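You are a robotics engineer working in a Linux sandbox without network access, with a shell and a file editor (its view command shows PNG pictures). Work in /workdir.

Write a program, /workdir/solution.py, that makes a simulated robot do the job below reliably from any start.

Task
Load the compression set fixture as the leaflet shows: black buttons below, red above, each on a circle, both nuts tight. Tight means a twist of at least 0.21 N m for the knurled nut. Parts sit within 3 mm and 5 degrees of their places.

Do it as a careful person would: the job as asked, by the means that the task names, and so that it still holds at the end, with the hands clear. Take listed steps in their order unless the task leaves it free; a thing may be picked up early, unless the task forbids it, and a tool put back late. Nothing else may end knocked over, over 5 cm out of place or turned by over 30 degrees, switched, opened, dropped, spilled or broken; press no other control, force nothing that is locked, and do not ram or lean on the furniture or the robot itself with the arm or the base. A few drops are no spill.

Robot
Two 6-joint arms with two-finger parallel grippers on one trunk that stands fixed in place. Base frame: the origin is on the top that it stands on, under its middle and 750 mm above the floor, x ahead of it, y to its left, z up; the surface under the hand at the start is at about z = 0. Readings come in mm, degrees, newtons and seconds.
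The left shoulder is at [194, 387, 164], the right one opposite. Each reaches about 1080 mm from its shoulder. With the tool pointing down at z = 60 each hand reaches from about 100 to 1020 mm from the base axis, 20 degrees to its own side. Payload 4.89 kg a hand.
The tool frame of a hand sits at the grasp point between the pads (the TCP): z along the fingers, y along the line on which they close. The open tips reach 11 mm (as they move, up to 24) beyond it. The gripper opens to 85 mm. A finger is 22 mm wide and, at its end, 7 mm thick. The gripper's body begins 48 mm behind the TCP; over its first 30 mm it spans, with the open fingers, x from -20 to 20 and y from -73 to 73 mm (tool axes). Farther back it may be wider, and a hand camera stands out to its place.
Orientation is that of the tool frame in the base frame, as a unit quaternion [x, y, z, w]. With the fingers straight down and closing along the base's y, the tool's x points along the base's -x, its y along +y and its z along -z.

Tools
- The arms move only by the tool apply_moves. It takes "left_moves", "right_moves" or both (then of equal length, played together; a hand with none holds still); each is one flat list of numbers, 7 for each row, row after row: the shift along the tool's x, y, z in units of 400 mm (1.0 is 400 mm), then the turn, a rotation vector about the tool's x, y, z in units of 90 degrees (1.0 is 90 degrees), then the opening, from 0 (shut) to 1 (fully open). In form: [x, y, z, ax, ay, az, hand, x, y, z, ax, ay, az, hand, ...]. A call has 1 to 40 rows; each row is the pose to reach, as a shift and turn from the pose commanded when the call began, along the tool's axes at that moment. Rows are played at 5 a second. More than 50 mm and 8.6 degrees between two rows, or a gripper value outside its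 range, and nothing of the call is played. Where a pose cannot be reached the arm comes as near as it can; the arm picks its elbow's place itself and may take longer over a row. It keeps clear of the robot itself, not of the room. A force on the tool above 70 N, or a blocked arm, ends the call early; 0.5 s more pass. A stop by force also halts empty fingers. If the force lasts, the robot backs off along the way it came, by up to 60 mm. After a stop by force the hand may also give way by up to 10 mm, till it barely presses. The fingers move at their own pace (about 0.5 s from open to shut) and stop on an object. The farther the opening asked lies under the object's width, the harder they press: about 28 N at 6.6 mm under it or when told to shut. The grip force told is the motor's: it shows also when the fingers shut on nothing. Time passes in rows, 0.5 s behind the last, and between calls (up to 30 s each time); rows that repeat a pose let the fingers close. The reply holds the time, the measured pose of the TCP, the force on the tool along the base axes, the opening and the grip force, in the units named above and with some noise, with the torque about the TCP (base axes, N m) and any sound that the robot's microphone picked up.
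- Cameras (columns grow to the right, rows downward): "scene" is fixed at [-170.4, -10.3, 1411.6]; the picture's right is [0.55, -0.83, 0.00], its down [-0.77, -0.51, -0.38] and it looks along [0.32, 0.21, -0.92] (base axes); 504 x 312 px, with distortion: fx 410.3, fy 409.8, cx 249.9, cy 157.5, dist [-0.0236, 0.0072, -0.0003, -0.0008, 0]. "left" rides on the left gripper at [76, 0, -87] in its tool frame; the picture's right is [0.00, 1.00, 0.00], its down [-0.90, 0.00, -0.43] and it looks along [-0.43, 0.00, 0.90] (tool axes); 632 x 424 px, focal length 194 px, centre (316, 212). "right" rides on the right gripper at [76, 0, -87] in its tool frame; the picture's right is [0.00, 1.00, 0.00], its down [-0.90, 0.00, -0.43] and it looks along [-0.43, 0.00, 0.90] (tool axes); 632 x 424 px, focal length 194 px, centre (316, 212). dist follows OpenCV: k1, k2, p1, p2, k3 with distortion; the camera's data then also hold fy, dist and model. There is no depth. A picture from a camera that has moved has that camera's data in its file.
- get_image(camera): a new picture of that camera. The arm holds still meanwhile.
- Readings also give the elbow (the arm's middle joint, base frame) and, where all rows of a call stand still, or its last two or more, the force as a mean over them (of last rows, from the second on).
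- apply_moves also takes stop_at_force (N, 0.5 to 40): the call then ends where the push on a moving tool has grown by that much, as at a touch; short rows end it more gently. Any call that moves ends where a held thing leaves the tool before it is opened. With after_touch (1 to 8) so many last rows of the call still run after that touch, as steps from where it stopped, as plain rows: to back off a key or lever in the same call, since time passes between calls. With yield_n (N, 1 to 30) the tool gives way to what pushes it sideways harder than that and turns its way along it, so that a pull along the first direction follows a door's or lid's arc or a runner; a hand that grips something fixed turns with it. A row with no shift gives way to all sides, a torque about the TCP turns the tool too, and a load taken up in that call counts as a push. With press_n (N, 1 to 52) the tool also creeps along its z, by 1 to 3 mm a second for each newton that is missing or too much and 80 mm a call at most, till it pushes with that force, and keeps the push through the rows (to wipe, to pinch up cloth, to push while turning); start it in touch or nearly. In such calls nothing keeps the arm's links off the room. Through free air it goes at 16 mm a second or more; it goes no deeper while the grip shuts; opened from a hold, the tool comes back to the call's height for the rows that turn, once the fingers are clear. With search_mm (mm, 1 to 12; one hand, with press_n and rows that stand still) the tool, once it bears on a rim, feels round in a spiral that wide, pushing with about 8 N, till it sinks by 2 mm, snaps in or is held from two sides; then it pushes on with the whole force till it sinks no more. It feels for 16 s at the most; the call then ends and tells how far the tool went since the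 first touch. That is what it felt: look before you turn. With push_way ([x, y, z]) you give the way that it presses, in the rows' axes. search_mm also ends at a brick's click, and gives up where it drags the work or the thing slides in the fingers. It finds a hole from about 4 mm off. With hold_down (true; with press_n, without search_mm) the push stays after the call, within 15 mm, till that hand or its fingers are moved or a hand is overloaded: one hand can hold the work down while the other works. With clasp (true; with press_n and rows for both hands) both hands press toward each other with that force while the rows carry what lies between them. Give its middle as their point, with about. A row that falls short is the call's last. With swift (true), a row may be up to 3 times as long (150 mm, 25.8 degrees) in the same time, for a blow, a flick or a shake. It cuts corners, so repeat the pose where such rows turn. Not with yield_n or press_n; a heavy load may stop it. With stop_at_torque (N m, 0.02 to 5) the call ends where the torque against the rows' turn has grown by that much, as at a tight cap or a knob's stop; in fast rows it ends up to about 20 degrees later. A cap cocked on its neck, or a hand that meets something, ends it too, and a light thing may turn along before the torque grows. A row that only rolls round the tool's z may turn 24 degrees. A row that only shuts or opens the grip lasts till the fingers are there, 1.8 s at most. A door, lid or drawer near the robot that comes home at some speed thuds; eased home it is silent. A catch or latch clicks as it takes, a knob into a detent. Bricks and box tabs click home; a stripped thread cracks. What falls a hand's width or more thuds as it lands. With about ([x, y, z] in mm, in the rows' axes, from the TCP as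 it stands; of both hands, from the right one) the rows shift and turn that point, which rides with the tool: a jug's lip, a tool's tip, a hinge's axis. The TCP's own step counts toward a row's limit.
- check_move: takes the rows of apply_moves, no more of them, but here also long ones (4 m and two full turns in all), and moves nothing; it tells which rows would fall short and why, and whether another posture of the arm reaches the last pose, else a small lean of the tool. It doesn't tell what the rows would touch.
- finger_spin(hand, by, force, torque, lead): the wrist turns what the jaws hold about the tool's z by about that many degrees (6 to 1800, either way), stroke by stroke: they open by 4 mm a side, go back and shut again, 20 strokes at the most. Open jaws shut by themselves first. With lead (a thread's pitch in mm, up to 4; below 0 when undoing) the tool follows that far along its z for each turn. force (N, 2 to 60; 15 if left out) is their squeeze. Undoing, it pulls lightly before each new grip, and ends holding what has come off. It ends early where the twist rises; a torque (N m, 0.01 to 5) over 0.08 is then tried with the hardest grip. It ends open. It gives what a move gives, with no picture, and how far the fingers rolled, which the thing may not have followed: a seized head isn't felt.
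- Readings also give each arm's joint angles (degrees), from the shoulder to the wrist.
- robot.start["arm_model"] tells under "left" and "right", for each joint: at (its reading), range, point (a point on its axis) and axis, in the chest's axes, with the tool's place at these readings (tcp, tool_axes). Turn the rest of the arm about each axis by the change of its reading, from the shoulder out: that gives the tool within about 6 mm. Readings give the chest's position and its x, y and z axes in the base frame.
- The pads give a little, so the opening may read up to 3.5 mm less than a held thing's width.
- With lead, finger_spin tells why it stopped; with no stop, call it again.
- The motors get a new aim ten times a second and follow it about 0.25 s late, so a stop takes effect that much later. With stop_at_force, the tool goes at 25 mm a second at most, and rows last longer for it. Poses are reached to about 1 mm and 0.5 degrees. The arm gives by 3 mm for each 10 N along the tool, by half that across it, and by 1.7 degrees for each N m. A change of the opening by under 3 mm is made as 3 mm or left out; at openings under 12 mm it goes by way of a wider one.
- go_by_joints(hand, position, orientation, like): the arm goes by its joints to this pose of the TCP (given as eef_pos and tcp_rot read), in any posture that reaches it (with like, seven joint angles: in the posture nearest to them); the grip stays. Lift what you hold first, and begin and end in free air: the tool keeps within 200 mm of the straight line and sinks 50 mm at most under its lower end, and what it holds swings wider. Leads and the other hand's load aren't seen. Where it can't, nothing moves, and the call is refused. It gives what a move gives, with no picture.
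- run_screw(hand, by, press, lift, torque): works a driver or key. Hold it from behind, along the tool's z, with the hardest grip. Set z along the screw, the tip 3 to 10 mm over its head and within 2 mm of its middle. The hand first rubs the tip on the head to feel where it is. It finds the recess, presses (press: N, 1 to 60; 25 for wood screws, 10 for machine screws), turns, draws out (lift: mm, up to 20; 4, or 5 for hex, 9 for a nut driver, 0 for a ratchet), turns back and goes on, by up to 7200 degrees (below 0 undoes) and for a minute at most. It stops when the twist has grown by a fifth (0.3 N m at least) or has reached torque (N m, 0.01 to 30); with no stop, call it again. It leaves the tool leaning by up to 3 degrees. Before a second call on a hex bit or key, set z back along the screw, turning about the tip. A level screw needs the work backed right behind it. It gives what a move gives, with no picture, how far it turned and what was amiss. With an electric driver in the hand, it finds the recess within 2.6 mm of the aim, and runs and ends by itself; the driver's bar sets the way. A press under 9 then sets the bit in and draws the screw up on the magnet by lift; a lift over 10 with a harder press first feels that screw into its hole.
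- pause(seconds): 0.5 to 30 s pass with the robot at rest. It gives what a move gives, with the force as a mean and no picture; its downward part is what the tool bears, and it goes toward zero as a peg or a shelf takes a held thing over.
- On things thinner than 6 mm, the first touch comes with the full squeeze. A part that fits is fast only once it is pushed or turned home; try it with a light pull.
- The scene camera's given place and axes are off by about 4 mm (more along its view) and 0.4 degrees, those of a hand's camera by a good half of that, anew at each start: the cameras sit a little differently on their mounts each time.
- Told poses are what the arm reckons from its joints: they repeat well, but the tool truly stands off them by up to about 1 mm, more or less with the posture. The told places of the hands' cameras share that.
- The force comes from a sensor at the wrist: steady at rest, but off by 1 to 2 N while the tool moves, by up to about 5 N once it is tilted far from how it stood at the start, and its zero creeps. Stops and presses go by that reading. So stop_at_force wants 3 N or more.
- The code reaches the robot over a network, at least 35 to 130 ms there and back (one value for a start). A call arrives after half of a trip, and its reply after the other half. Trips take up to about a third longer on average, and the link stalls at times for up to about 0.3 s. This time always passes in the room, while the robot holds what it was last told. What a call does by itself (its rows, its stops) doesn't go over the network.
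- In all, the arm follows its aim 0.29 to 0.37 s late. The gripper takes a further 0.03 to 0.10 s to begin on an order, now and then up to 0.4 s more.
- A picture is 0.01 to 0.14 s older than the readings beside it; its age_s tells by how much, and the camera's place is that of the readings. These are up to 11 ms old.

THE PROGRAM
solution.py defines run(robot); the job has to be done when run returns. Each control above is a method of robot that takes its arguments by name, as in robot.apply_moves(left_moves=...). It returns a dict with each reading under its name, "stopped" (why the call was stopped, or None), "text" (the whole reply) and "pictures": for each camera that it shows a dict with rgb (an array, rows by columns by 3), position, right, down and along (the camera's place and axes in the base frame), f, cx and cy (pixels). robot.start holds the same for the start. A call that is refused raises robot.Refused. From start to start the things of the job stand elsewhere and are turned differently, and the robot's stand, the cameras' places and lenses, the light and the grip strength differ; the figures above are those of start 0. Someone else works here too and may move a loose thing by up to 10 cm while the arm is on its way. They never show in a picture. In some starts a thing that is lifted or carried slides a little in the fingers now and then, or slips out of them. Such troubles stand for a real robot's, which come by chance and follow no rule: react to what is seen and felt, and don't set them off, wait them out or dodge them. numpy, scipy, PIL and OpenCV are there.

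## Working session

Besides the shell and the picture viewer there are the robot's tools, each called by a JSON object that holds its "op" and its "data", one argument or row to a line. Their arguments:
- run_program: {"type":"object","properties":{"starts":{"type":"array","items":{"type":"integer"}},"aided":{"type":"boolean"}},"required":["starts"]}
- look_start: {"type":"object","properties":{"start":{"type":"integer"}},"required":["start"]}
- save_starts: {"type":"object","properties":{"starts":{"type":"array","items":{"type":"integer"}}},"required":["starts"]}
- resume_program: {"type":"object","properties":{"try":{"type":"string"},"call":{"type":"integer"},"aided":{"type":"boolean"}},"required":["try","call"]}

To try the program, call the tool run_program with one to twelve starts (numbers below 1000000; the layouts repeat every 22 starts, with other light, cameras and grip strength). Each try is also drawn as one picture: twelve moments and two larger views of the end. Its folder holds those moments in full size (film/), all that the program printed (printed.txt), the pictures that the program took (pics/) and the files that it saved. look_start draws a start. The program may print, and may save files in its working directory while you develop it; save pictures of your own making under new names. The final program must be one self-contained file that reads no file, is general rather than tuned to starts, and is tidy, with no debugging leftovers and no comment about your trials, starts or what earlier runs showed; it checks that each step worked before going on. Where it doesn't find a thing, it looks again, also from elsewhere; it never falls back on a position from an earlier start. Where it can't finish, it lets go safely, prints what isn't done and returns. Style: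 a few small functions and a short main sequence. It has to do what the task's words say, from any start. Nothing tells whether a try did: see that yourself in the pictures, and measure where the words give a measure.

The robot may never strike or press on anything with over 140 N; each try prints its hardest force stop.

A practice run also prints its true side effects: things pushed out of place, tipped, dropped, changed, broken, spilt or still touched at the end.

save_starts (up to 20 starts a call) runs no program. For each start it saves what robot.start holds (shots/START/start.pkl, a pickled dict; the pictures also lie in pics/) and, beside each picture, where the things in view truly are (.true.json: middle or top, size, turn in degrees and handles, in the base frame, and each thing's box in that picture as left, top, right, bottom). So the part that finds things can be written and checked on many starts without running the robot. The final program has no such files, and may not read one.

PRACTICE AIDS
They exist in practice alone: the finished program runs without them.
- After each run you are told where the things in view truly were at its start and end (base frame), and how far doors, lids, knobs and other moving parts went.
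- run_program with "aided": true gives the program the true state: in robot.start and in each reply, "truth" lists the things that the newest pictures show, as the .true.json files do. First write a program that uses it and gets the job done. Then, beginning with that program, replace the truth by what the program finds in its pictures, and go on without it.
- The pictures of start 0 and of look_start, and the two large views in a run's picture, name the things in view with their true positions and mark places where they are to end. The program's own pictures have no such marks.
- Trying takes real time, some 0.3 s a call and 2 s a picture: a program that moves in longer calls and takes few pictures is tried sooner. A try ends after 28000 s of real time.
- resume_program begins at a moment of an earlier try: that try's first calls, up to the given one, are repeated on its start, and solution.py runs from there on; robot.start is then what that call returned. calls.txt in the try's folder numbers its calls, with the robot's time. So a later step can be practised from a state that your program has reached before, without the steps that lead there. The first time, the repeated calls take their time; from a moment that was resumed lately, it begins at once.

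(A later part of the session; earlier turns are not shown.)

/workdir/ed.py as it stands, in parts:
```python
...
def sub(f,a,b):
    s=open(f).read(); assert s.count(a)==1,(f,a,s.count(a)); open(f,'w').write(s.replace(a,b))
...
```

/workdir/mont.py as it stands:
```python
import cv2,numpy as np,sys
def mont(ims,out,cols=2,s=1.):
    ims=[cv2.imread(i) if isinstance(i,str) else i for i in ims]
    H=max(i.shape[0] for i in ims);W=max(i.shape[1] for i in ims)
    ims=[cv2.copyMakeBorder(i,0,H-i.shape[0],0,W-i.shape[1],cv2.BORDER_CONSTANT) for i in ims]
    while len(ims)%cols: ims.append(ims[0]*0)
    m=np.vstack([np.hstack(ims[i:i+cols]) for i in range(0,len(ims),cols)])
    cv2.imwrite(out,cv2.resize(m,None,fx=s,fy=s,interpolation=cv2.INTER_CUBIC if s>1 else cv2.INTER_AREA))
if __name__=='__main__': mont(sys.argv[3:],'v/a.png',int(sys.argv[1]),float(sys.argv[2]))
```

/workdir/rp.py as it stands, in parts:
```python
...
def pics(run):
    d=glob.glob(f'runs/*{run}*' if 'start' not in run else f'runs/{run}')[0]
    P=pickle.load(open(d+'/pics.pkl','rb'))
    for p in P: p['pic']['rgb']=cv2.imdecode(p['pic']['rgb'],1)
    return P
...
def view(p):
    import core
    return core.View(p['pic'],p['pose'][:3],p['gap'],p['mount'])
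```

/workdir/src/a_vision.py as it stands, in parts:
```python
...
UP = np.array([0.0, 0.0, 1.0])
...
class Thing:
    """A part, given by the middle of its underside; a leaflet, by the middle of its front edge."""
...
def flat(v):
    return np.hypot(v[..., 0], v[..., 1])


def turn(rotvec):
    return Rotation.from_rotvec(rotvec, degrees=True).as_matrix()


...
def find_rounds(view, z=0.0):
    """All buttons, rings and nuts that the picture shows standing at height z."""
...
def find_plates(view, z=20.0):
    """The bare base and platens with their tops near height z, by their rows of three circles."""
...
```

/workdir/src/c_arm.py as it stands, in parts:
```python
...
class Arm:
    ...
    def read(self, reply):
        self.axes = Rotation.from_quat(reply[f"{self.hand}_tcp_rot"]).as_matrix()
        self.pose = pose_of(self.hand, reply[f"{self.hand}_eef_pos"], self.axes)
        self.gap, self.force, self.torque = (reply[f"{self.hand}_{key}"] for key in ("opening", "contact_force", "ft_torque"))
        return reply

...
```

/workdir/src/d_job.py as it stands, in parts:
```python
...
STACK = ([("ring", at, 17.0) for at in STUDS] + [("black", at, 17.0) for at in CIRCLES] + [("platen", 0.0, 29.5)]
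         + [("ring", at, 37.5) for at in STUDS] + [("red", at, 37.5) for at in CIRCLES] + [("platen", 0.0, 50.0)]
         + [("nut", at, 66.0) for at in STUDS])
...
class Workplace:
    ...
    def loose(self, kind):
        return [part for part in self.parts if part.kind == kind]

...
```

```bash
cd /workdir && sed -n 1,380p src/d_job.py
```

```text
# ---------------------------------------------------------------- the workplace

# The leaflet's order: each part's kind, its place along the base and the height of its underside.
STACK = ([("ring", at, 17.0) for at in STUDS] + [("black", at, 17.0) for at in CIRCLES] + [("platen", 0.0, 29.5)]
         + [("ring", at, 37.5) for at in STUDS] + [("red", at, 37.5) for at in CIRCLES] + [("platen", 0.0, 50.0)]
         + [("nut", at, 66.0) for at in STUDS])
PARK = {"left": (-351, 669, 430, 165, 0, 0), "right": (437, -286, 400, 0, 0, 0)}
LOOKOUTS = {"left": [(390, 450, 220, 0), (380, 620, 220, 0), (170, 660, 220, 60)],
            "right": [(530, 80, 330, 0), (350, 20, 220, 0), (190, 60, 220, 0), (200, 240, 220, 0), (370, 290, 220, 0)]}
LOOKOUT_CHANGES = [(0, 0, 0, 0), (30, 50, -50, 50), (30, -50, -50, -50)]
LOOK_DISTANCE = 80.0


class Workplace:
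    """The two arms and all that is known to stand on the table."""

    def __init__(self, robot):
        self.arms = [Arm(robot, hand) for hand in ARM_FOOT]
        self.parts, self.loaded, self.base, self.bumps = [], [], None, 0
        self.doubtful = []  # sightings of the base far from its known place
        self.tries = Counter()  # how often each arm and lean was tried for the step in hand
        self.furniture = [Thing("leaflet", np.array([440.0, y, 0])) for y in (-400, 0, 400, 800)]
        self.clutter = np.full(TABLE.shape[:2], 99.0)

    def other(self, arm):
        return self.arms[arm is self.arms[0]]

    def working_arm(self):
        return min(self.arms, key=lambda arm: arm.parked)

    def seat(self, step):
        kind, along, height = step
        return Thing(kind, self.base.foot + along * direction(self.base.yaw) + height * UP, self.base.yaw)

    def fixture(self):
        steps = [("base", 0, 0)] + [("stud", at, 0) for at in STUDS] + self.loaded
        return [self.seat(step) for step in steps] if self.base else []

    def deck(self):
        """The fixture's uppermost plate."""
        return [thing for thing in self.fixture() if thing.kind in LENGTH][-1]

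    def obstacles(self):
        return self.parts + self.furniture + self.fixture()

    def loose(self, kind):
        return [part for part in self.parts if part.kind == kind]

    def missing(self):
        return [step for step in STACK if step not in self.loaded]

    def lacks(self, kind):
        return len(self.loose(kind)) < sum(step[0] == kind for step in self.missing())

    def distance(self, points, things):
        cells = np.moveaxis(points[..., :2] - TABLE[0, 0, :2], -1, 0) / TABLE_STEP
        clutter = outside(ndimage.map_coordinates(self.clutter, cells, order=1, cval=99) - 2, points[..., 2] - 28)
        return np.min([clutter] + [distance_to(thing, points) for thing in things], 0)

    def room(self, arm, poses, spheres, things):
        """For each pose, the least gap between arm and things, the hand's gap to the robot, and the slack in reach."""
        links, _, roll, slack = posture(arm.hand, poses)
        hand = carried(poses, spheres)
        both = np.concatenate([links, hand], 1)
        gap = np.min(self.distance(both[..., :3], things) - both[..., 3], 1)
        trunk = np.min(distance_to_trunk(hand[..., :3]) - hand[..., 3], 1)
        upper_arm = np.linalg.norm(hand[:, :, None, :3] - links[:, None, :7, :3], axis=3).min(2) - hand[..., 3] - 82
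        return gap, np.minimum(trunk, upper_arm.min(1)), np.where(abs(roll) < 168, slack, -1)


def routes(place, arm, goal):
    """Free ways to the goal pose, best first."""
    start, things, found = arm.pose, place.obstacles(), []
    hub = ARM_FOOT[arm.hand] + {"left": [270, 10, 0], "right": [240, 540, 0]}[arm.hand]
    for height in (125, 220, 340):
        first, last = (np.r_[pose[:2], max(height, pose[2]), pose[3:]] for pose in (start, goal))
        turned_first, turned_last = np.r_[first[:3], goal[3:]], np.r_[last[:3], start[3:]]
        via = np.r_[hub[:2], height]
        for middle in ([], [turned_first], [turned_last], [np.r_[via, start[3:]], np.r_[via, goal[3:]]]):
            stops = [start, first, *middle, last, goal]
            legs = [arc(arm.hand, a, b) for a, b in zip(stops, stops[1:]) if np.abs(a - b).max() > 3]
            path = np.vstack(legs + [goal])
            gap, trunk, slack = place.room(arm, np.vstack([path, (path[1:] + path[:-1]) / 2]), arm.spheres(), things)
            wound = np.abs([unwound(arm.hand, pose) - pose for pose in path[::3]]).max() > 90
            if min(gap.min(), trunk.min(), slack.min()) > 0 and not wound:
                found.append((len(path) + 30 * np.exp(-gap.min() / 8) + 90 * np.exp(-trunk.min() / 15), path))
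    return [path for _, path in sorted(found, key=lambda route: route[0])]


def way(place, arm, goal, onward=()):
    """The best path to the goal from which the arm can also go onward, if there is one."""
    return next((path for path in routes(place, arm, goal)[:3] if arm.can_follow(path, onward)), None)


def follow(place, arm, path):
    """Takes the arm along the path; where it meets something, it backs off."""
    arm.parked, behind = False, np.vstack([arm.pose, arm.pose, path[:-2]])
    if arm.play(path):
        place.bumps += 1
        arm.go(behind[np.linalg.norm(path - arm.pose, axis=1).argmin()])
    if np.linalg.norm(arm.pose[:3] - path[-1, :3]) > 8:
        raise Trouble("the arm was stopped on its way")


def travel(place, arm, goal):
    """Takes the arm to the goal, and tells whether there was a way."""
    path = way(place, arm, goal)
    if path is not None:
        follow(place, arm, path)
    return path is not None


def park(place, arm):
    """Takes the arm out of the other one's way, and tells whether it could."""
    arm.parked = arm.parked or travel(place, arm, np.array(PARK[arm.hand], float))
    return arm.parked


# ---------------------------------------------------------------- finding things

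def views_from(place, arm, lookouts, pitch=0):
    """Pictures from those of the lookouts (x, y, z and yaw) that the arm reaches."""
    for lookout in lookouts:
        if park(place, place.other(arm)) and travel(place, arm, unwound(arm.hand, np.r_[lookout, pitch, 0])):
            yield arm.look()


def views_of_table(place, change):
    for arm in sorted(place.arms, key=lambda arm: arm.parked):
        arm.opening = FULLY_OPEN
        yield from views_from(place, arm, np.add(LOOKOUTS[arm.hand], change))


def views_of(place, arm, spot):
    """Pictures of a spot: from where the hand is, then from other sides."""
    yield arm.look()
    yaws = arm.pose[3] + np.array([90, -90, 0, 180, 45, -45])
    yield from views_from(place, arm, np.c_[spot * [1, 1, 0] + 45 * direction(yaws) + 120 * UP, yaws])


def survey(place):
    """Finds the base, the parts and whatever else stands on the table."""
    views = []
    for change in LOOKOUT_CHANGES:
        views += views_of_table(place, change)
        plates = merge([plate for view in views for plate in find_plates(view)], 25)
        bases = [Thing("base", plate.foot * [1, 1, 0], plate.yaw) for plate in plates if plate.kind == "base"]
        place.parts = [Thing("platen", np.r_[plate.foot[:2], HEIGHT["rest"]], plate.yaw)
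                       for plate in plates if plate.kind == "platen"]
        if bases and not place.lacks("platen"):
            break
    if not bases:
        raise Trouble("the fixture's base was not found")
    place.base = bases[0]
    if direction(place.base.yaw) @ from_nearer_foot(place.base) > 0:
        place.base.yaw += 180  # the stud by the robot comes last, as an arm's shoulder may not pass over its nut
    place.furniture = find_leaflets(views) + [Thing("rest", part.foot * [1, 1, 0], part.yaw) for part in place.parts]
    place.parts += [part for part in merge([p for view in views for p in find_rounds(view)], 16) if is_loose(place, part)]
    place.clutter = find_clutter(views, place.parts)


def calibrate(place, arm):
    """Finds the camera's true mount by looking at the base, or else at a platen, from all round."""
    for plate in [place.base] + place.loose("platen"):
        heading = posture(arm.hand, np.r_[plate.top, 0, 0, 0][None])[1][0]
        turns = ((0, 200), (-135, 125), (-45, 125), (45, 125), (135, 125), (135, 200))
        views = list(views_from(place, arm, [np.r_[plate.foot[:2], z, heading + roll] for roll, z in turns]))
        result = len(views) > 2 and adjust_camera(views, plate)
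        if result:
            arm.mount = result[0]
            place.base = result[1] if plate is place.base else place.base
            return


def is_loose(place, part):
    """Whether a round part could stand as it was seen, on the table or on a plate, and is not yet loaded."""
    others = [thing for thing in place.obstacles() if thing.kind in LENGTH or thing.kind == "leaflet"] + place.fixture()
    borne = part.foot[2] == 0 or any(distance_to(thing, part.foot - UP) < 0 for thing in others)
    return borne and all(distance_to(thing, part.foot + 9 * UP) > 8 for thing in others)


def notice(place, view):
    """Brings the loose parts up to date with a picture; gives those that it shows."""
    levels = {0.0} | {round(plate.top[2], 1) for plate in [place.deck()] + place.loose("platen") if view.shows(plate.top)}
    seen = [part for z in levels for part in find_rounds(view, z) if is_loose(place, part)]
    seen += [plate for plate in find_plates(view, 15.0) if plate.kind == "platen" and flat(plate.foot - place.base.foot) > 50]
    seen = merge([part for part in seen if flat(part.foot - view.eye) < max(view.eye[2], 185)], 16)
    place.parts = seen + [old for old in place.parts if all(flat(old.foot - new.foot) > 16 for new in seen)]
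    return seen


def search(place, kind):
    """Looks round the hand, then over the whole table, till no part of the kind is lacking."""
    arm = place.working_arm()
    nearby = views_of(place, arm, arm.pose[:3])
    for view in chain(nearby, *(views_of_table(place, change) for change in LOOKOUT_CHANGES)):
        notice(place, view)
        if not place.lacks(kind):
            return


def base_sightings(place, view):
    """Places of the base, by the circles or the two rings on the fixture's uppermost plate."""
    z, yaw = place.deck().top[2], place.base.yaw
    fits = [fit_circles(view, np.r_[plate.foot[:2], z], turn(plate.yaw * UP))
            for plate in find_plates(view, z) if abs(plate.top[2] - z) < 2.5]
    slips = place.base.foot + np.outer(CIRCLES[::2], direction(yaw))  # where a ring or nut passes for the third circle
    marks = [(middle, axes[:, 0]) for middle, axes, support in fits if support > 0.7 and flat(middle - slips).min() > 6]
    rings = [part.foot for part in find_rounds(view, z) if part.kind == "ring"]
    marks += [((a + b) / 2, a - b) for a, b in combinations(rings, 2) if abs(flat(a - b) - 2 * STUDS[1]) < 2.5]
    return [Thing("base", middle * [1, 1, 0], yaw + wrap(bearing(along) - yaw, 180)) for middle, along in marks]


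def see_fixture(place, view):
    """Brings the base's place up to date, if the picture shows it; it takes two pictures to show it elsewhere."""
    sightings = base_sightings(place, view)
    for known, seen in product([place.base] + place.doubtful, sightings):
        if flat(seen.foot - known.foot) < 10:
            place.base, place.doubtful = seen, []
            return True
    place.doubtful = sightings or place.doubtful
    return False


def see_held_platen(arm):
    """Finds how a platen lies in the hand; it may have slid down or tipped."""
    if arm.held.kind != "platen":
        return
    view, axes = arm.look(), arm.axes @ arm.held_axes
    top = arm.foot_of_held() + HEIGHT["platen"] * axes[:, 2]
    fits = [fit_circles(view, top - slide * UP, axes, 5, 5, (7, 5, 3, 2.5, 2.5)) for slide in (0, 4, 8, 12)]
    top, axes, support = max(fits, key=lambda fit: fit[2])
    if support > 0.55:
        arm.held_foot, arm.held_axes = (top - HEIGHT["platen"] * axes[:, 2] - arm.pose[:3]) @ arm.axes, arm.axes.T @ axes


# ---------------------------------------------------------------- picking

UPRIGHT = (0, 0)
LEANS = [(pitch, 0) for pitch in range(-36, 49, 12)]
STROKES = np.arange(45, 151, 15)  # how far the hand may turn a nut before it grips anew
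PLATEN_END = 70.0  # where a platen is held to be slid, from its middle
SLIDE = 12.0  # how far down a part may have slid in the fingers


def lean_of(pose):
    return tuple(12 * np.round(pose[4:] / 12))


def grasp_pose(part, yaw, lean, tips=1.5):
    """The pose at which the shut fingers hold the part where it stands, their tips so far above its underside."""
    pose = np.r_[part.foot, yaw, lean]
    axes, pitch = tool_axes(pose), np.radians(lean[0])
    end = tips + PAD_HALF_WIDTH * abs(np.sin(pitch))
    towards_corner = np.clip(15 * pitch, -8, 8) * np.cos(pitch) * direction(yaw)
    return shifted(pose, end * UP - towards_corner - fingertip(WIDTH[part.kind] - 2) * axes[:, 2])


def stances(place, arm, part, lean):
    """Costs and poses at which the arm could hold the part where it stands, best first."""
    yaws = part.yaw + np.arange(0, 360, 180 if part.kind == "platen" else 15)
    poses = np.array([unwound(arm.hand, grasp_pose(part, yaw, lean)) for yaw in yaws])
    above = [np.array([backed_off(pose, back) for pose in poses]) for back in (0, 15, 35, 55, LOOK_DISTANCE)]
    things = [t for t in place.obstacles() if t.kind == "leaflet"
              or t.top[2] > part.foot[2] + 3 and (t.kind != part.kind or flat(t.foot - part.foot) > 8)]
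    gap, trunk, slack = np.min([place.room(arm, p, hand_spheres(WIDTH[part.kind] + JAW_PLAY), things) for p in above], 0)
    cost = (8 * np.exp(-gap / 4) + 23 * np.exp(-trunk / 12) + 3 * np.exp(-slack / 10) + 1.5 * max(lean[0] / 12, -lean[0] / 8) ** 1.5
            + (posture(arm.hand, poses)[2] / 130) ** 2 + abs(poses[:, 3] - arm.pose[3]) / 400
            + 3 * arm.parked + place.tries[arm, lean] ** 2)
    free = np.flatnonzero((gap > 1) & (trunk > 0) & (slack > 0))
    return [(cost[i], poses[i]) for i in free[np.argsort(cost[free])]]


def best_stroke(ways, pose):
    """Cost and angle of the best clockwise turn from the pose that stays among the free stances."""
    costs = {round((pose[3] - free[3]) / 15): cost for cost, free in ways}
    return min((max(costs.get(i, np.inf) for i in range(angle // 15 + 1)) + 600 / angle, angle) for angle in STROKES)


def seat_stances(place, arm, seat, lean):
    """The stances at a seat; at a nut's, the hand needs room to turn."""
    ways = stances(place, arm, seat, lean)
    if seat.kind == "nut":
        ways = [(cost, pose) for _, pose in ways if (cost := best_stroke(ways, pose)[0]) < np.inf]
    return sorted(ways, key=lambda way: way[0])


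def approach(place, arm, poses, rise):
    """The first of the poses that the arm reaches from rise above, and the path to a look's distance before it."""
    for pose in poses if park(place, place.other(arm)) else []:
        start = backed_off(pose, LOOK_DISTANCE)
        onward = with_margin([start, shifted(pose, rise * UP), shifted(pose, -3 * UP)])
        path = [] if np.abs(start - arm.pose).max() < 5 else way(place, arm, start, onward)
        if path is not None:
            return pose, path
    return None, []


def hover(place, arm, poses, rise=0.0):
    """Takes the arm to a look's distance before one of the poses; gives that pose, or None."""
    pose, path = approach(place, arm, poses, rise)
    if len(path):
        follow(place, arm, path)
    return pose


def rise_over(seat):
    """From how far above its seat a part is lowered."""
    return SLIDE + (10 if seat.kind in BUTTONS else HEIGHT["stud"] - seat.foot[2])


def reaches(place, seat, arm, lean):
    return approach(place, arm, [pose for _, pose in seat_stances(place, arm, seat, lean)], rise_over(seat))[0] is not None


def grips(place, step):
    """Ways to take a part for the step; those that do not lead straight to the seat cost more."""
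    for arm, lean in product(place.arms, LEANS):
        onward = seat_stances(place, arm, place.seat(step), lean)
        for part, along in product(place.loose(step[0]), (0, -PLATEN_END, PLATEN_END) if step[0] == "platen" else [0]):
            off_centre, direct = along * direction(part.yaw), bool(onward) and not along
            extra = onward[0][0] if direct else 50 + abs(along) / 2
            on_fixture = distance_to(place.deck(), part.foot) < 1
            if ways := stances(place, arm, part.moved(off_centre), lean):
                yield ways[0][0] + extra - 80 * on_fixture, [pose for _, pose in ways[:8]], arm, part, off_centre, direct


def choose_grip(place, step):
    """Brings a hand before the part that is best to take for the step."""
    reaches_seat = cache(partial(reaches, place, place.seat(step)))
    for _, poses, arm, part, off_centre, direct in sorted(grips(place, step), key=lambda grip: grip[0]):
        arm.opening, lean = WIDTH[part.kind] + JAW_PLAY, lean_of(poses[0])
        if (not direct or reaches_seat(arm, lean)) and (pose := hover(place, arm, poses)) is not None:
            place.tries[arm, lean] += 1
            return arm, pose, part, off_centre, direct
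    raise Trouble(f"no {step[0]} was found within reach")


def look_closely(place, arm, part):
    """The part as the hand's camera now shows it; the looking ends when it has turned up elsewhere."""
    place.parts.remove(part)
    others = len(place.loose(part.kind))
    for view in views_of(place, arm, part.foot):
        for seen in notice(place, view):
            if seen.kind == part.kind and flat(seen.foot - part.foot) < 8:
                return seen
        if len(place.loose(part.kind)) > others and not place.lacks(part.kind):
            break
    raise Trouble(f"a {part.kind} is not where it was")


def reach_down(arm, pose):
    arm.go(backed_off(pose, 26))
    if arm.go(pose, step=5, stop_at_force=8):
        raise Trouble("something is in the fingers' way")


def draw_out(place, arm):
    """Slides the platen that is held by one end a little away from the robot; its rest may come along."""
    platen = arm.held
    shift = 28 * max(direction(platen.yaw + np.array([90, -90])), key=lambda across: across @ from_nearer_foot(platen))
    arm.go(shifted(arm.pose, shift), step=5, stop_at_force=20)
    arm.release()
    place.parts.append(platen.moved(shift))
    place.furniture += [thing.moved(shift) for thing in place.furniture if thing.kind == "rest"]


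def fetch(place, step):
    """Picks up a part for the step; gives the arm that holds it and the hand's lean."""
    if place.lacks(step[0]):
        search(place, step[0])
    arm, pose, part, off_centre, direct = choose_grip(place, step)
    part, lean = look_closely(place, arm, part), lean_of(pose)
    yaw = pose[3] + wrap(part.yaw - pose[3], 180) if part.kind == "platen" else pose[3]
    on_rest = part.kind == "platen" and part.foot[2] > HEIGHT["rest"] - 3
    pose = grasp_pose(part.moved(off_centre), yaw, lean, tips=-5 if on_rest and direct else 1.5)
    if hover(place, arm, [pose]) is None:
        raise Trouble(f"a {part.kind} cannot be reached")
```

```bash
cd /workdir && sed -n 381,720p src/d_job.py; cat t32.py; cat build.sh; cat src/z_dev.py
```

```text
    place.parts.remove(part)
    reach_down(arm, pose)
    arm.grip(part)
    if off_centre.any():
        draw_out(place, arm)
        raise Trouble("a platen lies too near the robot to be lifted")
    arm.go(backed_off(pose, LOOK_DISTANCE))
    return arm, lean


# ---------------------------------------------------------------- placing

PECKS = np.vstack([np.zeros((3, 3)), 1.2 * direction(np.arange(0, 360, 60)), 2.4 * direction(np.arange(0, 360, 40))])


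def pose_for(arm, seat, pose):
    """The pose near the given one that stands the held part on the seat."""
    yaw = bearing((tool_axes(pose) @ arm.held_axes)[:, 0])
    yaw += wrap(seat.yaw - yaw, 180) if seat.kind == "platen" else 0
    axes = turn(yaw * UP) @ arm.held_axes.T
    return pose_of(arm.hand, seat.foot - axes @ arm.held_foot, axes)


def pecks(arm, pose):
    """Lowers the held part on a stud's end again and again, round about the pose; yields how far it sank."""
    height = SLIDE
    for offset in PECKS:
        arm.go(shifted(pose, offset + height * UP))
        for _ in range(2):
            if not arm.go(shifted(pose, offset - 6 * UP), step=1, stop_at_force=6):
                break
        sunk = pose[2] - arm.pose[2]
        height = max(-sunk, 0) + 3
        yield sunk


def lower(arm, pose):
    """Lowers the held part till it rests on something, at about the pose."""
    arm.go(shifted(pose, SLIDE * UP), step=4, stop_at_force=8)
    for _ in range(3):
        if not arm.go(shifted(pose, -4 * UP), step=1.5, stop_at_force=5):
            raise Trouble(f"a {arm.held.kind} found nothing to rest on")
        if arm.pose[2] < pose[2] + 1.5:
            return
    if arm.pose[2] > pose[2] + SLIDE + 3:
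        raise Trouble(f"a {arm.held.kind} does not go down")


def set_down(arm, pose):
    arm.go(shifted(pose, (SLIDE + 10) * UP))
    lower(arm, pose)


def thread_on(arm, seat, pose):
    """Feels the held ring or platen on to the studs and lowers it."""
    if not any(sunk > 3.5 for sunk in pecks(arm, shifted(pose, (HEIGHT["stud"] - seat.foot[2]) * UP))):
        raise Trouble(f"a {seat.kind} does not go on its stud")
    lower(arm, np.r_[arm.pose[:2], pose[2:]])


def stroke_angle(place, arm, nut, pose):
    """How far the hand can turn the nut in one stroke from the pose."""
    _, planned = best_stroke(stances(place, arm, nut, lean_of(pose)), pose)
    for angle in STROKES[STROKES <= planned][::-1]:
        path = screwing(pose, nut.foot, angle)
        if all(map(arm.can_follow, with_margin([*path, backed_off(path[-1], LOOK_DISTANCE)]))):
            return int(angle)
    place.tries[arm, lean_of(pose)] += 5
    raise Trouble("there is no room to turn a nut")


def start_nut(place, arm, seat, pose):
    """Turns the held nut on its stud under light pressure, till it holds against a pull."""
    angle = stroke_angle(place, arm, seat, pose)
    for _ in pecks(arm, shifted(pose, (HEIGHT["stud"] - seat.foot[2]) * UP)):
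        arm.play(screwing(arm.pose, arm.foot_of_held(), angle), press_n=4, push_way=(-UP @ arm.axes).tolist())
        if arm.go(shifted(arm.pose, 8 * UP), step=1, stop_at_force=9):
            return
    raise Trouble("a nut does not take its thread")


def withdraw(arm):
    arm.release()
    arm.go(backed_off(arm.pose, np.clip(170 - arm.pose[2], 0, LOOK_DISTANCE)))


def hover_at_seat(place, arm, step, lean):
    seat = place.seat(step)
    poses = [pose_for(arm, seat, pose) for _, pose in seat_stances(place, arm, seat, lean)]
    pose = hover(place, arm, poses, rise_over(seat))
    if pose is None:
        place.tries[arm, lean] += 5
        raise Trouble(f"the seat of a {seat.kind} cannot be reached")
    return pose


def inspect(place, arm, steps):
    """Looks at the fixture anew; those of the steps' buttons that it does not see on their circles are missing."""
    buttons, fixture_seen = dict.fromkeys(steps), False
    for view in views_of(place, arm, place.deck().top):
        fixture_seen = see_fixture(place, view) or fixture_seen
        buttons = {step: fit_round(view, step[0], place.seat(step).foot) or seen for step, seen in buttons.items()}
        if fixture_seen and all(buttons.values()):
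            break
    for step, seen in buttons.items():
        if not seen or flat(seen.foot - place.seat(step).foot) > 2:
            place.loaded.remove(step)
            raise Trouble(f"a {step[0]} button is off its circle")


def deliver(place, step, arm, lean):
    """Puts the held part on its seat, as the fixture now stands, and checks that it sits there."""
    kind = step[0]
    hover_at_seat(place, arm, step, lean)
    any(see_fixture(place, view) for view in islice(views_of(place, arm, place.deck().top), 3 if kind == "platen" else 7))
    pose, seat = hover_at_seat(place, arm, step, lean), place.seat(step)
    if kind in BUTTONS:
        set_down(arm, pose)
    elif kind == "nut":
        start_nut(place, arm, seat, pose)
    else:
        see_held_platen(arm)
        thread_on(arm, seat, pose_for(arm, seat, pose))
    withdraw(arm)
    place.loaded.append(step)
    inspect(place, arm, [step for step in place.loaded if step[0] == kind and kind in BUTTONS])


def free_spots(place, kind):
    """Places on the table, between the arms, with room for a part and the fingers; score is that room."""
    cells = TABLE[::5, ::5].reshape(-1, 3)
    cells = cells[(flat(cells - ARM_FOOT["left"]) > 275) & (flat(cells - ARM_FOOT["right"]) < 880)
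                  & (abs(cells[:, 0] - 290) < 140) & (cells[:, 1] > -40)]
    for yaw in range(0, 180, 15) if kind == "platen" else [0]:
        spine = np.linspace(-1, 1, 9)[:, None, None] * direction(yaw) * (LENGTH.get(kind, WIDTH[kind]) - WIDTH[kind] / 2) / 2
        rooms = place.distance(cells + spine + UP, place.obstacles()).min(0) - WIDTH[kind] / 2
        yield from (Thing(kind, cell, yaw, room) for cell, room in zip(cells, rooms) if room > 12)


def set_aside(place, arm):
    """Puts the held part where the other arm reaches it too, or else back where it was."""
    part, lean = arm.held, lean_of(arm.pose)
    tips_clear = part.kind != "platen" or arm.held_foot[2] > fingertip(arm.gap)
    spots = sorted(free_spots(place, part.kind), key=lambda spot: flat(spot.foot - arm.pose[:3]) / 20 - min(spot.score, 45))
    shared = (spot for spot in spots[:80] if tips_clear and stances(place, place.other(arm), spot, UPRIGHT)
              and stances(place, arm, spot, lean))
    for spot in chain(islice(shared, 8), [part]):
        poses = [pose_for(arm, spot, pose) for _, pose in stances(place, arm, spot, lean)[:3]]
        pose = hover(place, arm, poses, rise=SLIDE + 10)
        if pose is not None:
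            see_held_platen(arm)
            set_down(arm, pose_for(arm, spot, pose))
            withdraw(arm)
            place.parts.append(spot)
            return
    raise Trouble(f"there is no free spot for a {part.kind}")


def regroup(place):
    """After a step that failed: lifts the hand clear, empties it and takes a fresh look."""
    arm = place.working_arm()
    if arm.held and not arm.go(shifted(arm.pose, max(125 - arm.pose[2], 0) * UP), step=5, stop_at_force=25):
        set_aside(place, arm)
    else:
        withdraw(arm)
    notice(place, arm.look())


def persist(place, work, *arguments):
    """Does a piece of work, beginning it anew after a mishap or to change the grip."""
    place.tries.clear()
    for tries_left in reversed(range(8)):
        try:
            return work(place, *arguments)
        except Trouble:
            if not tries_left or place.bumps > 1:
                raise
        try:
            regroup(place)
        except Trouble:
            regroup(place)


def load_next(place):
    step = place.missing()[0]
    deliver(place, step, *fetch(place, step))


# ---------------------------------------------------------------- tightening

SNUG, TIGHT, FIRM = 0.18, 0.25, 0.28  # twists in N m; what counts as tight leaves a margin for the sensor's noise


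def hover_at_nut(place, nut):
    """Brings a hand before a nut on its stud; gives the arm, its pose for a grip and how far it may turn."""
    plans = [(ways, arm) for arm in place.arms for lean in LEANS if (ways := seat_stances(place, arm, nut, lean))]
    for ways, arm in sorted(plans, key=lambda plan: plan[0][0][0]):
        arm.opening = WIDTH["nut"] + JAW_PLAY
        pose = hover(place, arm, [pose for _, pose in ways[:8]])
        if pose is not None:
            place.tries[arm, lean_of(pose)] += 1
            nut.foot = (fit_round(arm.look(), "nut", nut.foot) or nut).foot
            pose = grasp_pose(nut, pose[3], lean_of(pose), tips=3)
            return arm, pose, stroke_angle(place, arm, nut, shifted(pose, (place.deck().top[2] - nut.foot[2] - 2) * UP))
    raise Trouble("a nut cannot be reached")


def feel(arm, pose):
    """The height at which the shut fingertips meet something, at about the pose."""
    opening, arm.opening = arm.opening, 0
    arm.go(shifted(pose, 14 * UP))
    touched = [arm.go(shifted(pose, -6 * UP), step=step, stop_at_force=5) for step in (2.5, 1)]
    height = tip_corner(arm.pose)[2]
    arm.go(shifted(pose, 20 * UP))
    arm.set_jaws(opening)
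    if not touched[-1]:
        raise Trouble("the fingers found nothing to touch")
    return height


def feel_platen(place, arm, nut, pose):
    """Feels the upper platen's height beside a nut, with the hand turned as for the pose, and comes back."""
    middle = place.deck().top
    spots = [Thing("nut", middle + share * (nut.foot - middle) * [1, 1, 0], nut.yaw) for share in (0.5, 0.35, 0)]
    touches = [on_tips(spot.foot, free) for spot in spots for _, free in stances(place, arm, spot, lean_of(pose))]
    touch = hover(place, arm, sorted(touches, key=lambda touch: abs(touch[3] - pose[3]) // 10)[:8])
    if touch is not None:
        height = feel(arm, touch)
        if hover(place, arm, [pose]) is not None:
            return height
    place.tries[arm, lean_of(pose)] += 5
    raise Trouble("the upper platen cannot be reached")


def turn_nut(arm, nut, pose, by, stroke):
    reach_down(arm, pose)
    for angle in np.diff(np.r_[0:by:stroke, by]):
        path = screwing(pose, nut.foot, angle)
        arm.stroke(path)
        pose[2] = path[-1, 2]
    arm.go(backed_off(pose, 35))


def run_down(place, nut, gap_left):
    """Turns a nut down till the fingertips feel that it stands gap_left above the platen."""
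    arm, pose, stroke = hover_at_nut(place, nut)
    platen, seated = feel_platen(place, arm, nut, pose), place.deck().top[2]
    for _ in range(9):
        gap = feel(arm, on_tips(np.r_[nut.foot[:2], seated + HEIGHT["nut"]], pose)) - HEIGHT["nut"] - platen
        nut.foot[2] = seated + gap
        if gap < gap_left + 0.08:
            return withdraw(arm)
        by = (0.75 * (gap - gap_left) + 0.05) / PITCH * 360
        turn_nut(arm, nut, grasp_pose(nut, pose[3], lean_of(pose), tips=5), by, stroke)
    raise Trouble("a nut does not run down its thread")


def nip_up(place, nut):
    """Turns a nut on by a little in the hardest grip, step by step; gives the highest twist that it bore."""
    arm, pose, _ = hover_at_nut(place, nut)
    reach_down(arm, pose)
    at_rest, highest, arm.opening = arm.twist_about(nut.foot), 0, 0
    arm.play(pose[None], rest=0)
    for turned in range(4, STROKES[0], 4):
        arm.play(screwing(arm.pose, nut.foot, 4)[1:], rest=0)
        highest = max(highest, arm.twist_about(nut.foot) - at_rest)
        if highest > FIRM or highest < SNUG and turned > 30:
            break
    withdraw(arm)
    return highest


def tighten(place):
    """Levels the nuts first and then works them by turns, as buttons creep out from under a slanting platen."""
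    nuts = [place.seat(step) for step in STACK[:-3:-1]]
    for nut, gap_left in zip(nuts, (0.16, 0.1)):
        persist(place, run_down, nut, gap_left)
    twist = others_twist = 0
    for _ in range(20):
        previous, twist = twist, persist(place, nip_up, nuts[0])
        if min(previous, twist) > TIGHT:
            return
        if twist > min(others_twist - 0.1, TIGHT):  # else this nut lags, and has to catch up first
            nuts, others_twist = nuts[::-1], twist
    raise Trouble("the nuts do not come tight")


def views_from_side(place):
    """Pictures that look in between the fixture's plates."""
    yaws = place.base.yaw + np.array([90, -90, 65, -65, 115, -115, 50, -50])
    for arm in sorted(place.arms, key=lambda arm: arm.parked):
        arm.opening = FULLY_OPEN
        yield from views_from(place, arm, np.c_[place.base.foot - 65 * direction(yaws) + 100 * UP, yaws], pitch=-48)


def check_buttons(place):
    """Checks, to about a millimetre more than is allowed, that no button has crept away while the nuts were turned."""
    inspect(place, place.working_arm(), [])
    buttons = [thing for thing in place.fixture() if thing.kind in BUTTONS]
    looks = ([creep(view, button) for button in buttons] for view in islice(views_from_side(place), 3))
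    kept = any(flat(shifts - np.median(shifts, 0)).max() < 4 for shifts in looks)
    park(place, place.working_arm())
    if not kept:
        raise Trouble("the buttons are not all seen on their circles")


# ---------------------------------------------------------------- the job

def stand_back(place):
    """Sets down whatever is still held and takes the hands away."""
    arm = place.working_arm()
    if arm.held:
        arm.go(np.r_[arm.pose[:2], 15, arm.pose[3:]], step=3, stop_at_force=6)
    withdraw(arm)
    if not park(place, arm):
        travel(place, arm, shifted(arm.pose, [40, 0, 100]))


def run(robot):
    place = Workplace(robot)
    try:
        survey(place)
        for arm in reversed(place.arms):
            calibrate(place, arm)
        while place.missing():
            persist(place, load_next)
        tighten(place)
        check_buttons(place)
    except Trouble as trouble:
        print(f"Not finished, with {len(place.loaded)} of {len(STACK)} parts on the fixture: {trouble}.")
    with suppress(Trouble):
        stand_back(place)
# replay see_fixture offline on all deliver/inspect pictures
from rp import *; import core; from core import *
from multiprocessing import Pool
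class Pl(Workplace):
    def __init__(s): s.doubtful=[]
def job(run):
    o=[]; n=ok=0
    for i,p in enumerate(pics(run)):
        names=[n for n,_ in p['stack']]; b=[t for t in p['truth'] or [] if t['name']=='fixture base']
        if names[-1:] not in(['deliver'],['inspect']) or not b: continue
        pl=Pl(); pl.base=Thing('base',np.array(b[0]['centre'])*[1,1,0],b[0]['yaw']); pl.loaded=STACK[:p['loaded']]
        S=base_sightings(pl,view(p)); n+=1; ok+=any(flat(s.foot-pl.base.foot)<4 for s in S)
        o+=[(run,i,p['loaded'],round(flat(s.foot-pl.base.foot),1)) for s in S if flat(s.foot-pl.base.foot)>=4]
    return n,ok,o
with Pool(2) as pool: O=pool.map(job,[d[5:] for d in sorted(glob.glob('runs/02[56]_*')+glob.glob('runs/03[5-9]_*'))])
print(sum(o[0] for o in O),sum(o[1] for o in O),sum([o[2] for o in O],[]))
#!/bin/sh
# ./build.sh dev  -> with logging harness;  ./build.sh -> final
cd /workdir; cat src/a_vision.py src/b_motion.py src/c_arm.py src/d_job.py > core.py
cp core.py solution.py; [ "$1" = dev ] && cat src/z_dev.py >> solution.py
python3 -c "import solution" && wc -l solution.py


# ================= development harness (not part of the final program) =================
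import pickle as _pk, time as _tm, traceback as _tb, functools as _ft
np.set_printoptions(suppress=True, precision=2, linewidth=220)
TRACED = 'survey calibrate adjust_camera fetch deliver thread_on start_nut stroke_angle inspect hover park set_aside look_closely search regroup see_fixture see_held_platen lower draw_out reaches feel feel_platen turn_nut run_down nip_up stand_back check_buttons creep'.split()
_L = []; _P = []; _depth = [0]
def _say(*a):
    _L.append('  ' * _depth[0] + ' '.join(str(x) for x in a))
def _fmt(x):
    if isinstance(x, Thing): return f"{x.kind}{x.foot.round(2)}y{x.yaw:.1f}"
    if isinstance(x, Arm): return x.hand
    if isinstance(x, (Workplace, View)): return ''
    if isinstance(x, np.ndarray): return str(x.round(2)) if x.size <= 9 else f'arr{x.shape}'
    if isinstance(x, (list, tuple)): return '(' + ','.join(_fmt(y) for y in x) + ')' if len(x) < 5 else f'list{len(x)}'
    if isinstance(x, float): return f'{x:.2f}'
    return str(x)
_stack = []
def _snap(place):
    T = getattr(place.arms[0].robot, 'truth', None) or []; b = [x for x in T if x['name'] == 'fixture base']
    if not b: return
    c = np.array(b[0]['centre']); R = turn(b[0]['yaw'] * UP).T; o = []
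    for x in T:
        q = R @ (np.array(x['centre']) - c); k = x['name'].split()[-1][0]
        if k in 'bn' and x is not b[0] and abs(q[0]) < 100 and abs(q[1]) < 40: o.append((k, x['centre'][2] > 33, round(q[0]), f"{q[0]:.0f},{q[1]:.0f}" if k == 'b' else f"n{x['centre'][2]:.0f}@{x['yaw']:.0f}"))
    _say(f"SNAP t{place.arms[0].robot.t:.0f}", c[:2], ' '.join(x[3] for x in sorted(o)))
def _trace(name):
    if name not in globals(): return
    f = globals()[name]
    @_ft.wraps(f)
    def g(*a, **k):
        n = len(_L); _say('>', name, *[_fmt(x) for x in a]); _depth[0] += 1; _stack.append((name, [_pk.loads(_pk.dumps(x.__dict__)) if isinstance(x, Thing) else x if isinstance(x,(tuple,str,np.ndarray)) else None for x in a]))
        try: r = f(*a, **k)
        except Trouble as e:
            if not getattr(e,'told',0): _say('!! TROUBLE', e); e.told = 1
            raise
        finally: _depth[0] -= 1; _stack.pop()
        if name == 'see_fixture' and r: r0 = r; r = a[0].base
        if name == 'see_held_platen' and a[0].held.kind == 'platen': _say('held', a[0].held_foot, Rotation.from_matrix(a[0].axes @ a[0].held_axes).as_euler('ZYX', degrees=True))
        if len(_L) == n + 1:
            if name == 'park' and r: _L.pop()
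            else: _L[-1] += ' -> ' + _fmt(r)
        else: _say('<', name, _fmt(r))
        if name in ('run_down', 'nip_up', 'stand_back'): _snap(a[0])
        return bool(r) if name == 'see_fixture' else r
    globals()[name] = g
for _n in TRACED: _trace(_n)
class _Spy:
    def __init__(s, r): s.truth = None; s.r = r; s.start = r.start; s.Refused = r.Refused; s.n = 0; s.t = r.start['time']; s.place = None; s.last = dict(r.start)
    def __getattr__(s, name):
        def call(**k):
            s.n += 1
            try: o = getattr(s.r, name)(**k)
            except s.Refused as e:
                _say(f'#{s.n}', name, 'REFUSED', e); raise
            if name == 'finger_spin' and not hasattr(_Spy, 'k'): _Spy.k = 1; _say([(a, b) for a, b in o.items() if not a.startswith(('left', 'right', 'text', 'pictures', 'truth','chest'))])
            if o.get('truth'): s.truth = o['truth']
            h = k.get('hand') or k.get('camera') or ('left' if 'left_moves' in k else 'right')
            opt = {a: b for a, b in k.items() if not a.endswith('_moves')}
            if name == 'get_image':
                arm = [a for a in s.place.arms if a.hand == h][0]; p = dict(o['pictures'][h]); p['rgb'] = cv2.imencode('.png', p['rgb'])[1]
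                _P.append(dict(n=s.n, hand=h, pic=p, truth=o.get('truth'), pose=arm.pose, gap=arm.gap, mount=arm.mount, stack=list(_stack), loaded=len(s.place.loaded),
                               held=arm.held and (arm.held.kind, arm.held_foot, arm.held_axes), base=s.place.base and dict(s.place.base.__dict__)))
                _say(f'#{s.n} pic', len(_P) - 1, *([(t['centre'], t['yaw']) for t in o.get('truth') or [] if 'nut' in t['name'] or 'base' in t['name']] if len(s.place.loaded) > 12 else []))
            elif name == 'check_move':
                if 'short' in o['text']: _say(f'#{s.n} check', o['text'][:20], o['text'][o['text'].find('(row'):][:90])
            else:
                s.t = o['time']; e = Rotation.from_matrix(Rotation.from_quat(o[h + '_tcp_rot']).as_matrix() @ DOWN).as_euler('ZYX', degrees=True)
                _say(f'#{s.n} t{s.t:.0f}', name if name != 'apply_moves' else f"{h[0]}{len(k[h + '_moves']) // 7}", opt or '', o[h + '_eef_pos'], e.round(1), 'F', o[h + '_contact_force'], 'T', o[h + '_ft_torque'], 'w', o[h + '_opening'], o[h + '_grip_force'], repr(o['stopped']) if 'stop_at_torque' in k else '',
                     *[l.replace('; the commanded pose is now the measured one','').replace('the force on the tool changed by as much as was asked','force') for l in o['text'].split('\n') if not l.startswith(('time', 'left_', 'right_', 'chest', 'left j', 'right j')) and l.strip()])
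            return o
        return call
_run = run; _init = Workplace.__init__
def run(robot):
    spy = _Spy(robot); t0 = _tm.time()
    def init(self, r): _init(self, r); spy.place = self
    Workplace.__init__ = init
    try: _run(spy)
    except Exception: _say(_tb.format_exc()); print(_tb.format_exc()[-600:])
    finally:
        print(f'loaded {len(spy.place.loaded)} sim {spy.t:.0f}s calls {spy.n} pics {len(_P)} real {_tm.time() - t0:.0f}s')
        open('log.txt', 'w').write('\n'.join(_L) + '\n'); _pk.dump(_P, open('pics.pkl', 'wb'))
```

```bash
cd /workdir && cat rp.py && cat > t33.py <<'EOF'
from rp import *; import core; from core import *
np.set_printoptions(suppress=True,precision=1)
for run,idx in (('035_start48',[29]),('036_start53',[26,29]),('036_start54',[32,35,52,58])):
    P=pics(run)
    for i in idx:
        p=P[i]; v=view(p); b=[t for t in p['truth'] if t['name']=='fixture base'][0]
        c=np.array(b['centre'])*[1,1,0]; R=turn(b['yaw']*UP).T
        print(run,i,'loaded',p['loaded'],'base',c,b['yaw'])
        for pl in find_plates(v,17.): print('  plate',pl.kind,R@(pl.foot-c),pl.yaw,round(pl.score,2))
        for r in find_rounds(v,17.):
            if r.kind=='ring':
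                t=min(p['truth'],key=lambda t:flat(np.array(t['centre'])-r.foot))
                print('  ring',R@(r.foot-c),round(r.score,2),t['name'],R@(np.array(t['centre'])-c))
EOF
python3 t33.py
```

```text
import pickle,cv2,sys,glob,numpy as np
from mont import mont
def pics(run):
    d=glob.glob(f'runs/*{run}*' if 'start' not in run else f'runs/{run}')[0]
    P=pickle.load(open(d+'/pics.pkl','rb'))
    for p in P: p['pic']['rgb']=cv2.imdecode(p['pic']['rgb'],1)
    return P
if __name__=='__main__':
    # rp.py RUN crop|full cols scale idx...
    P=pics(sys.argv[1]); ims=[]
    for i in map(int,sys.argv[5:]):
        im=P[i]['pic']['rgb'][...,::-1]
        im=(im[140:320,216:416] if sys.argv[2]=='crop' else im).copy()
        cv2.putText(im,str(i),(3,12),0,0.4,(0,0,255)); ims.append(im)
    mont(ims,'v/a.png',int(sys.argv[3]),float(sys.argv[4]))
def recal(run):
    """pictures of a run with mount/base redone by the present code; p['view'], p['B']"""
    import core
    P=pics(run); M={};B={}
    for h in('left','right'):
        C=[p for p in P if p['hand']==h and 'calibrate' in [n for n,_ in p['stack']]]
        r=C and core.adjust_camera([core.View(p['pic'],p['pose'][:3],p['gap'],np.zeros(6)) for p in C],core.Thing(**C[0]['base']))
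        M[h],B[h]=r if r else (np.zeros(6),None)
    for p in P:
        p['mount']=M[p['hand']]; p['B']=B[p['hand']]; p['names']=[n for n,_ in p['stack']]
    return P
def view(p):
    import core
    return core.View(p['pic'],p['pose'][:3],p['gap'],p['mount'])
035_start48 29 loaded 3 base [290. 345.   0.] -90.0
  ring [-76.8   0.7  17. ] 0.29 spacer ring [-76.   0.  22.]
  ring [76.  -0.7 17. ] 0.16 spacer ring [76. -0. 22.]
  ring [ 41.5 100.2  17. ] 0.09 spacer ring [ 47. 110.   5.]
036_start53 26 loaded 2 base [295. 198.   0.] -87.0
  plate base [-0.2  0.   0.3] -87.3368252360806 0.98
  ring [-52.5 -81.6  17. ] 0.32 spacer ring [-54.5 -84.3   5. ]
  ring [76.  -0.8 17. ] 0.26 spacer ring [76.1 -1.  22. ]
  ring [-77.2   0.8  17. ] 0.24 spacer ring [-76.1  -0.   22. ]
036_start53 29 loaded 3 base [295. 198.   0.] -87.0
  plate base [-0.2  0.1 -0. ] -87.38282661434829 0.88
  ring [-77.    0.5  17. ] 0.32 spacer ring [-76.1  -0.   22. ]
  ring [-53.3 -78.8  17. ] 0.25 spacer ring [-54.5 -84.3   5. ]
  ring [76.2 -0.7 17. ] 0.14 spacer ring [76.1 -1.  22. ]
036_start54 32 loaded 2 base [290. 245.   0.] -90.0
  plate base [ 0.  -0.4  0.2] 89.6751803670957 0.98
  ring [76.2 -1.  17. ] 0.21 spacer ring [76. -0. 22.]
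  ring [-46.4 -88.1  17. ] 0.19 spacer ring [-49. -92.   5.]
  ring [-77.    0.2  17. ] 0.17 spacer ring [-76.   0.  22.]
036_start54 35 loaded 3 base [290. 245.   0.] -90.0
  ring [-77.2   0.7  17. ] 0.31 spacer ring [-76.   0.  22.]
  ring [ 10.5 -97.9  17. ] 0.25 spacer ring [  15. -105.    5.]
  ring [-48.6 -85.9  17. ] 0.21 spacer ring [-49. -92.   5.]
  ring [76.4 -0.5 17. ] 0.09 spacer ring [76. -0. 22.]
036_start54 52 loaded 4 base [290. 245.   0.] -90.0
  ring [ 11.2 -98.1  17. ] 0.26 spacer ring [  15. -105.    5.]
  ring [-77.3   0.4  17. ] 0.25 spacer ring [-76.   0.  22.]
  ring [-47.8 -86.4  17. ] 0.2 spacer ring [-49. -92.   5.]
  ring [76.1 -0.7 17. ] 0.13 spacer ring [76. -0. 22.]
036_start54 58 loaded 5 base [290. 245.   0.] -90.0
  ring [ 11. -98.  17.] 0.26 spacer ring [  15. -105.    5.]
  ring [-77.6   0.4  17. ] 0.25 spacer ring [-76.   0.  22.]
  ring [-48.1 -86.4  17. ] 0.17 spacer ring [-49. -92.   5.]
  ring [75.9 -0.6 17. ] 0.12 spacer ring [76. -0. 22.]
```

```bash
cd /workdir && cat ed.py && python3 - <<'EOF'
from ed import *
sub(D,'''    rings = [part.foot for part in find_rounds(view, z) if part.kind == "ring"]
''','''    rings = [part.foot for part in find_rounds(view, z)
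             if part.kind == "ring" and all(flat(part.foot - loose.foot) > 28 for loose in place.loose("ring"))]
''')
EOF
python3 - <<'EOF'
s=open('/workdir/t32.py').read()
s=s.replace("pl.loaded=STACK[:p['loaded']]","pl.loaded=STACK[:p['loaded']]; pl.parts=[Thing('ring',np.array(t['centre'])*[1,1,0]) for t in p['truth'] if t['name']=='spacer ring' and t['centre'][2]<8]")
open('/workdir/t32.py','w').write(s)
EOF
./build.sh dev && time python3 t32.py
```

```text
A,B,C,D,Z=['src/'+n+'.py' for n in('a_vision','b_motion','c_arm','d_job','z_dev')]
def sub(f,a,b):
    s=open(f).read(); assert s.count(a)==1,(f,a,s.count(a)); open(f,'w').write(s.replace(a,b))
def fn(f,name,new):
    """replace a top-level function"""
    import re
    s=open(f).read(); m=re.search(r'^def %s\(.*?\n(?=\n\n\S|\Z)'%name,s,re.S|re.M); assert m,name
    open(f,'w').write(s[:m.start()]+new.strip('\n')+'\n'+s[m.end():])
1394 solution.py
834 569 []
real	1m45.304s
user	3m4.497s
sys	0m3.361s
```

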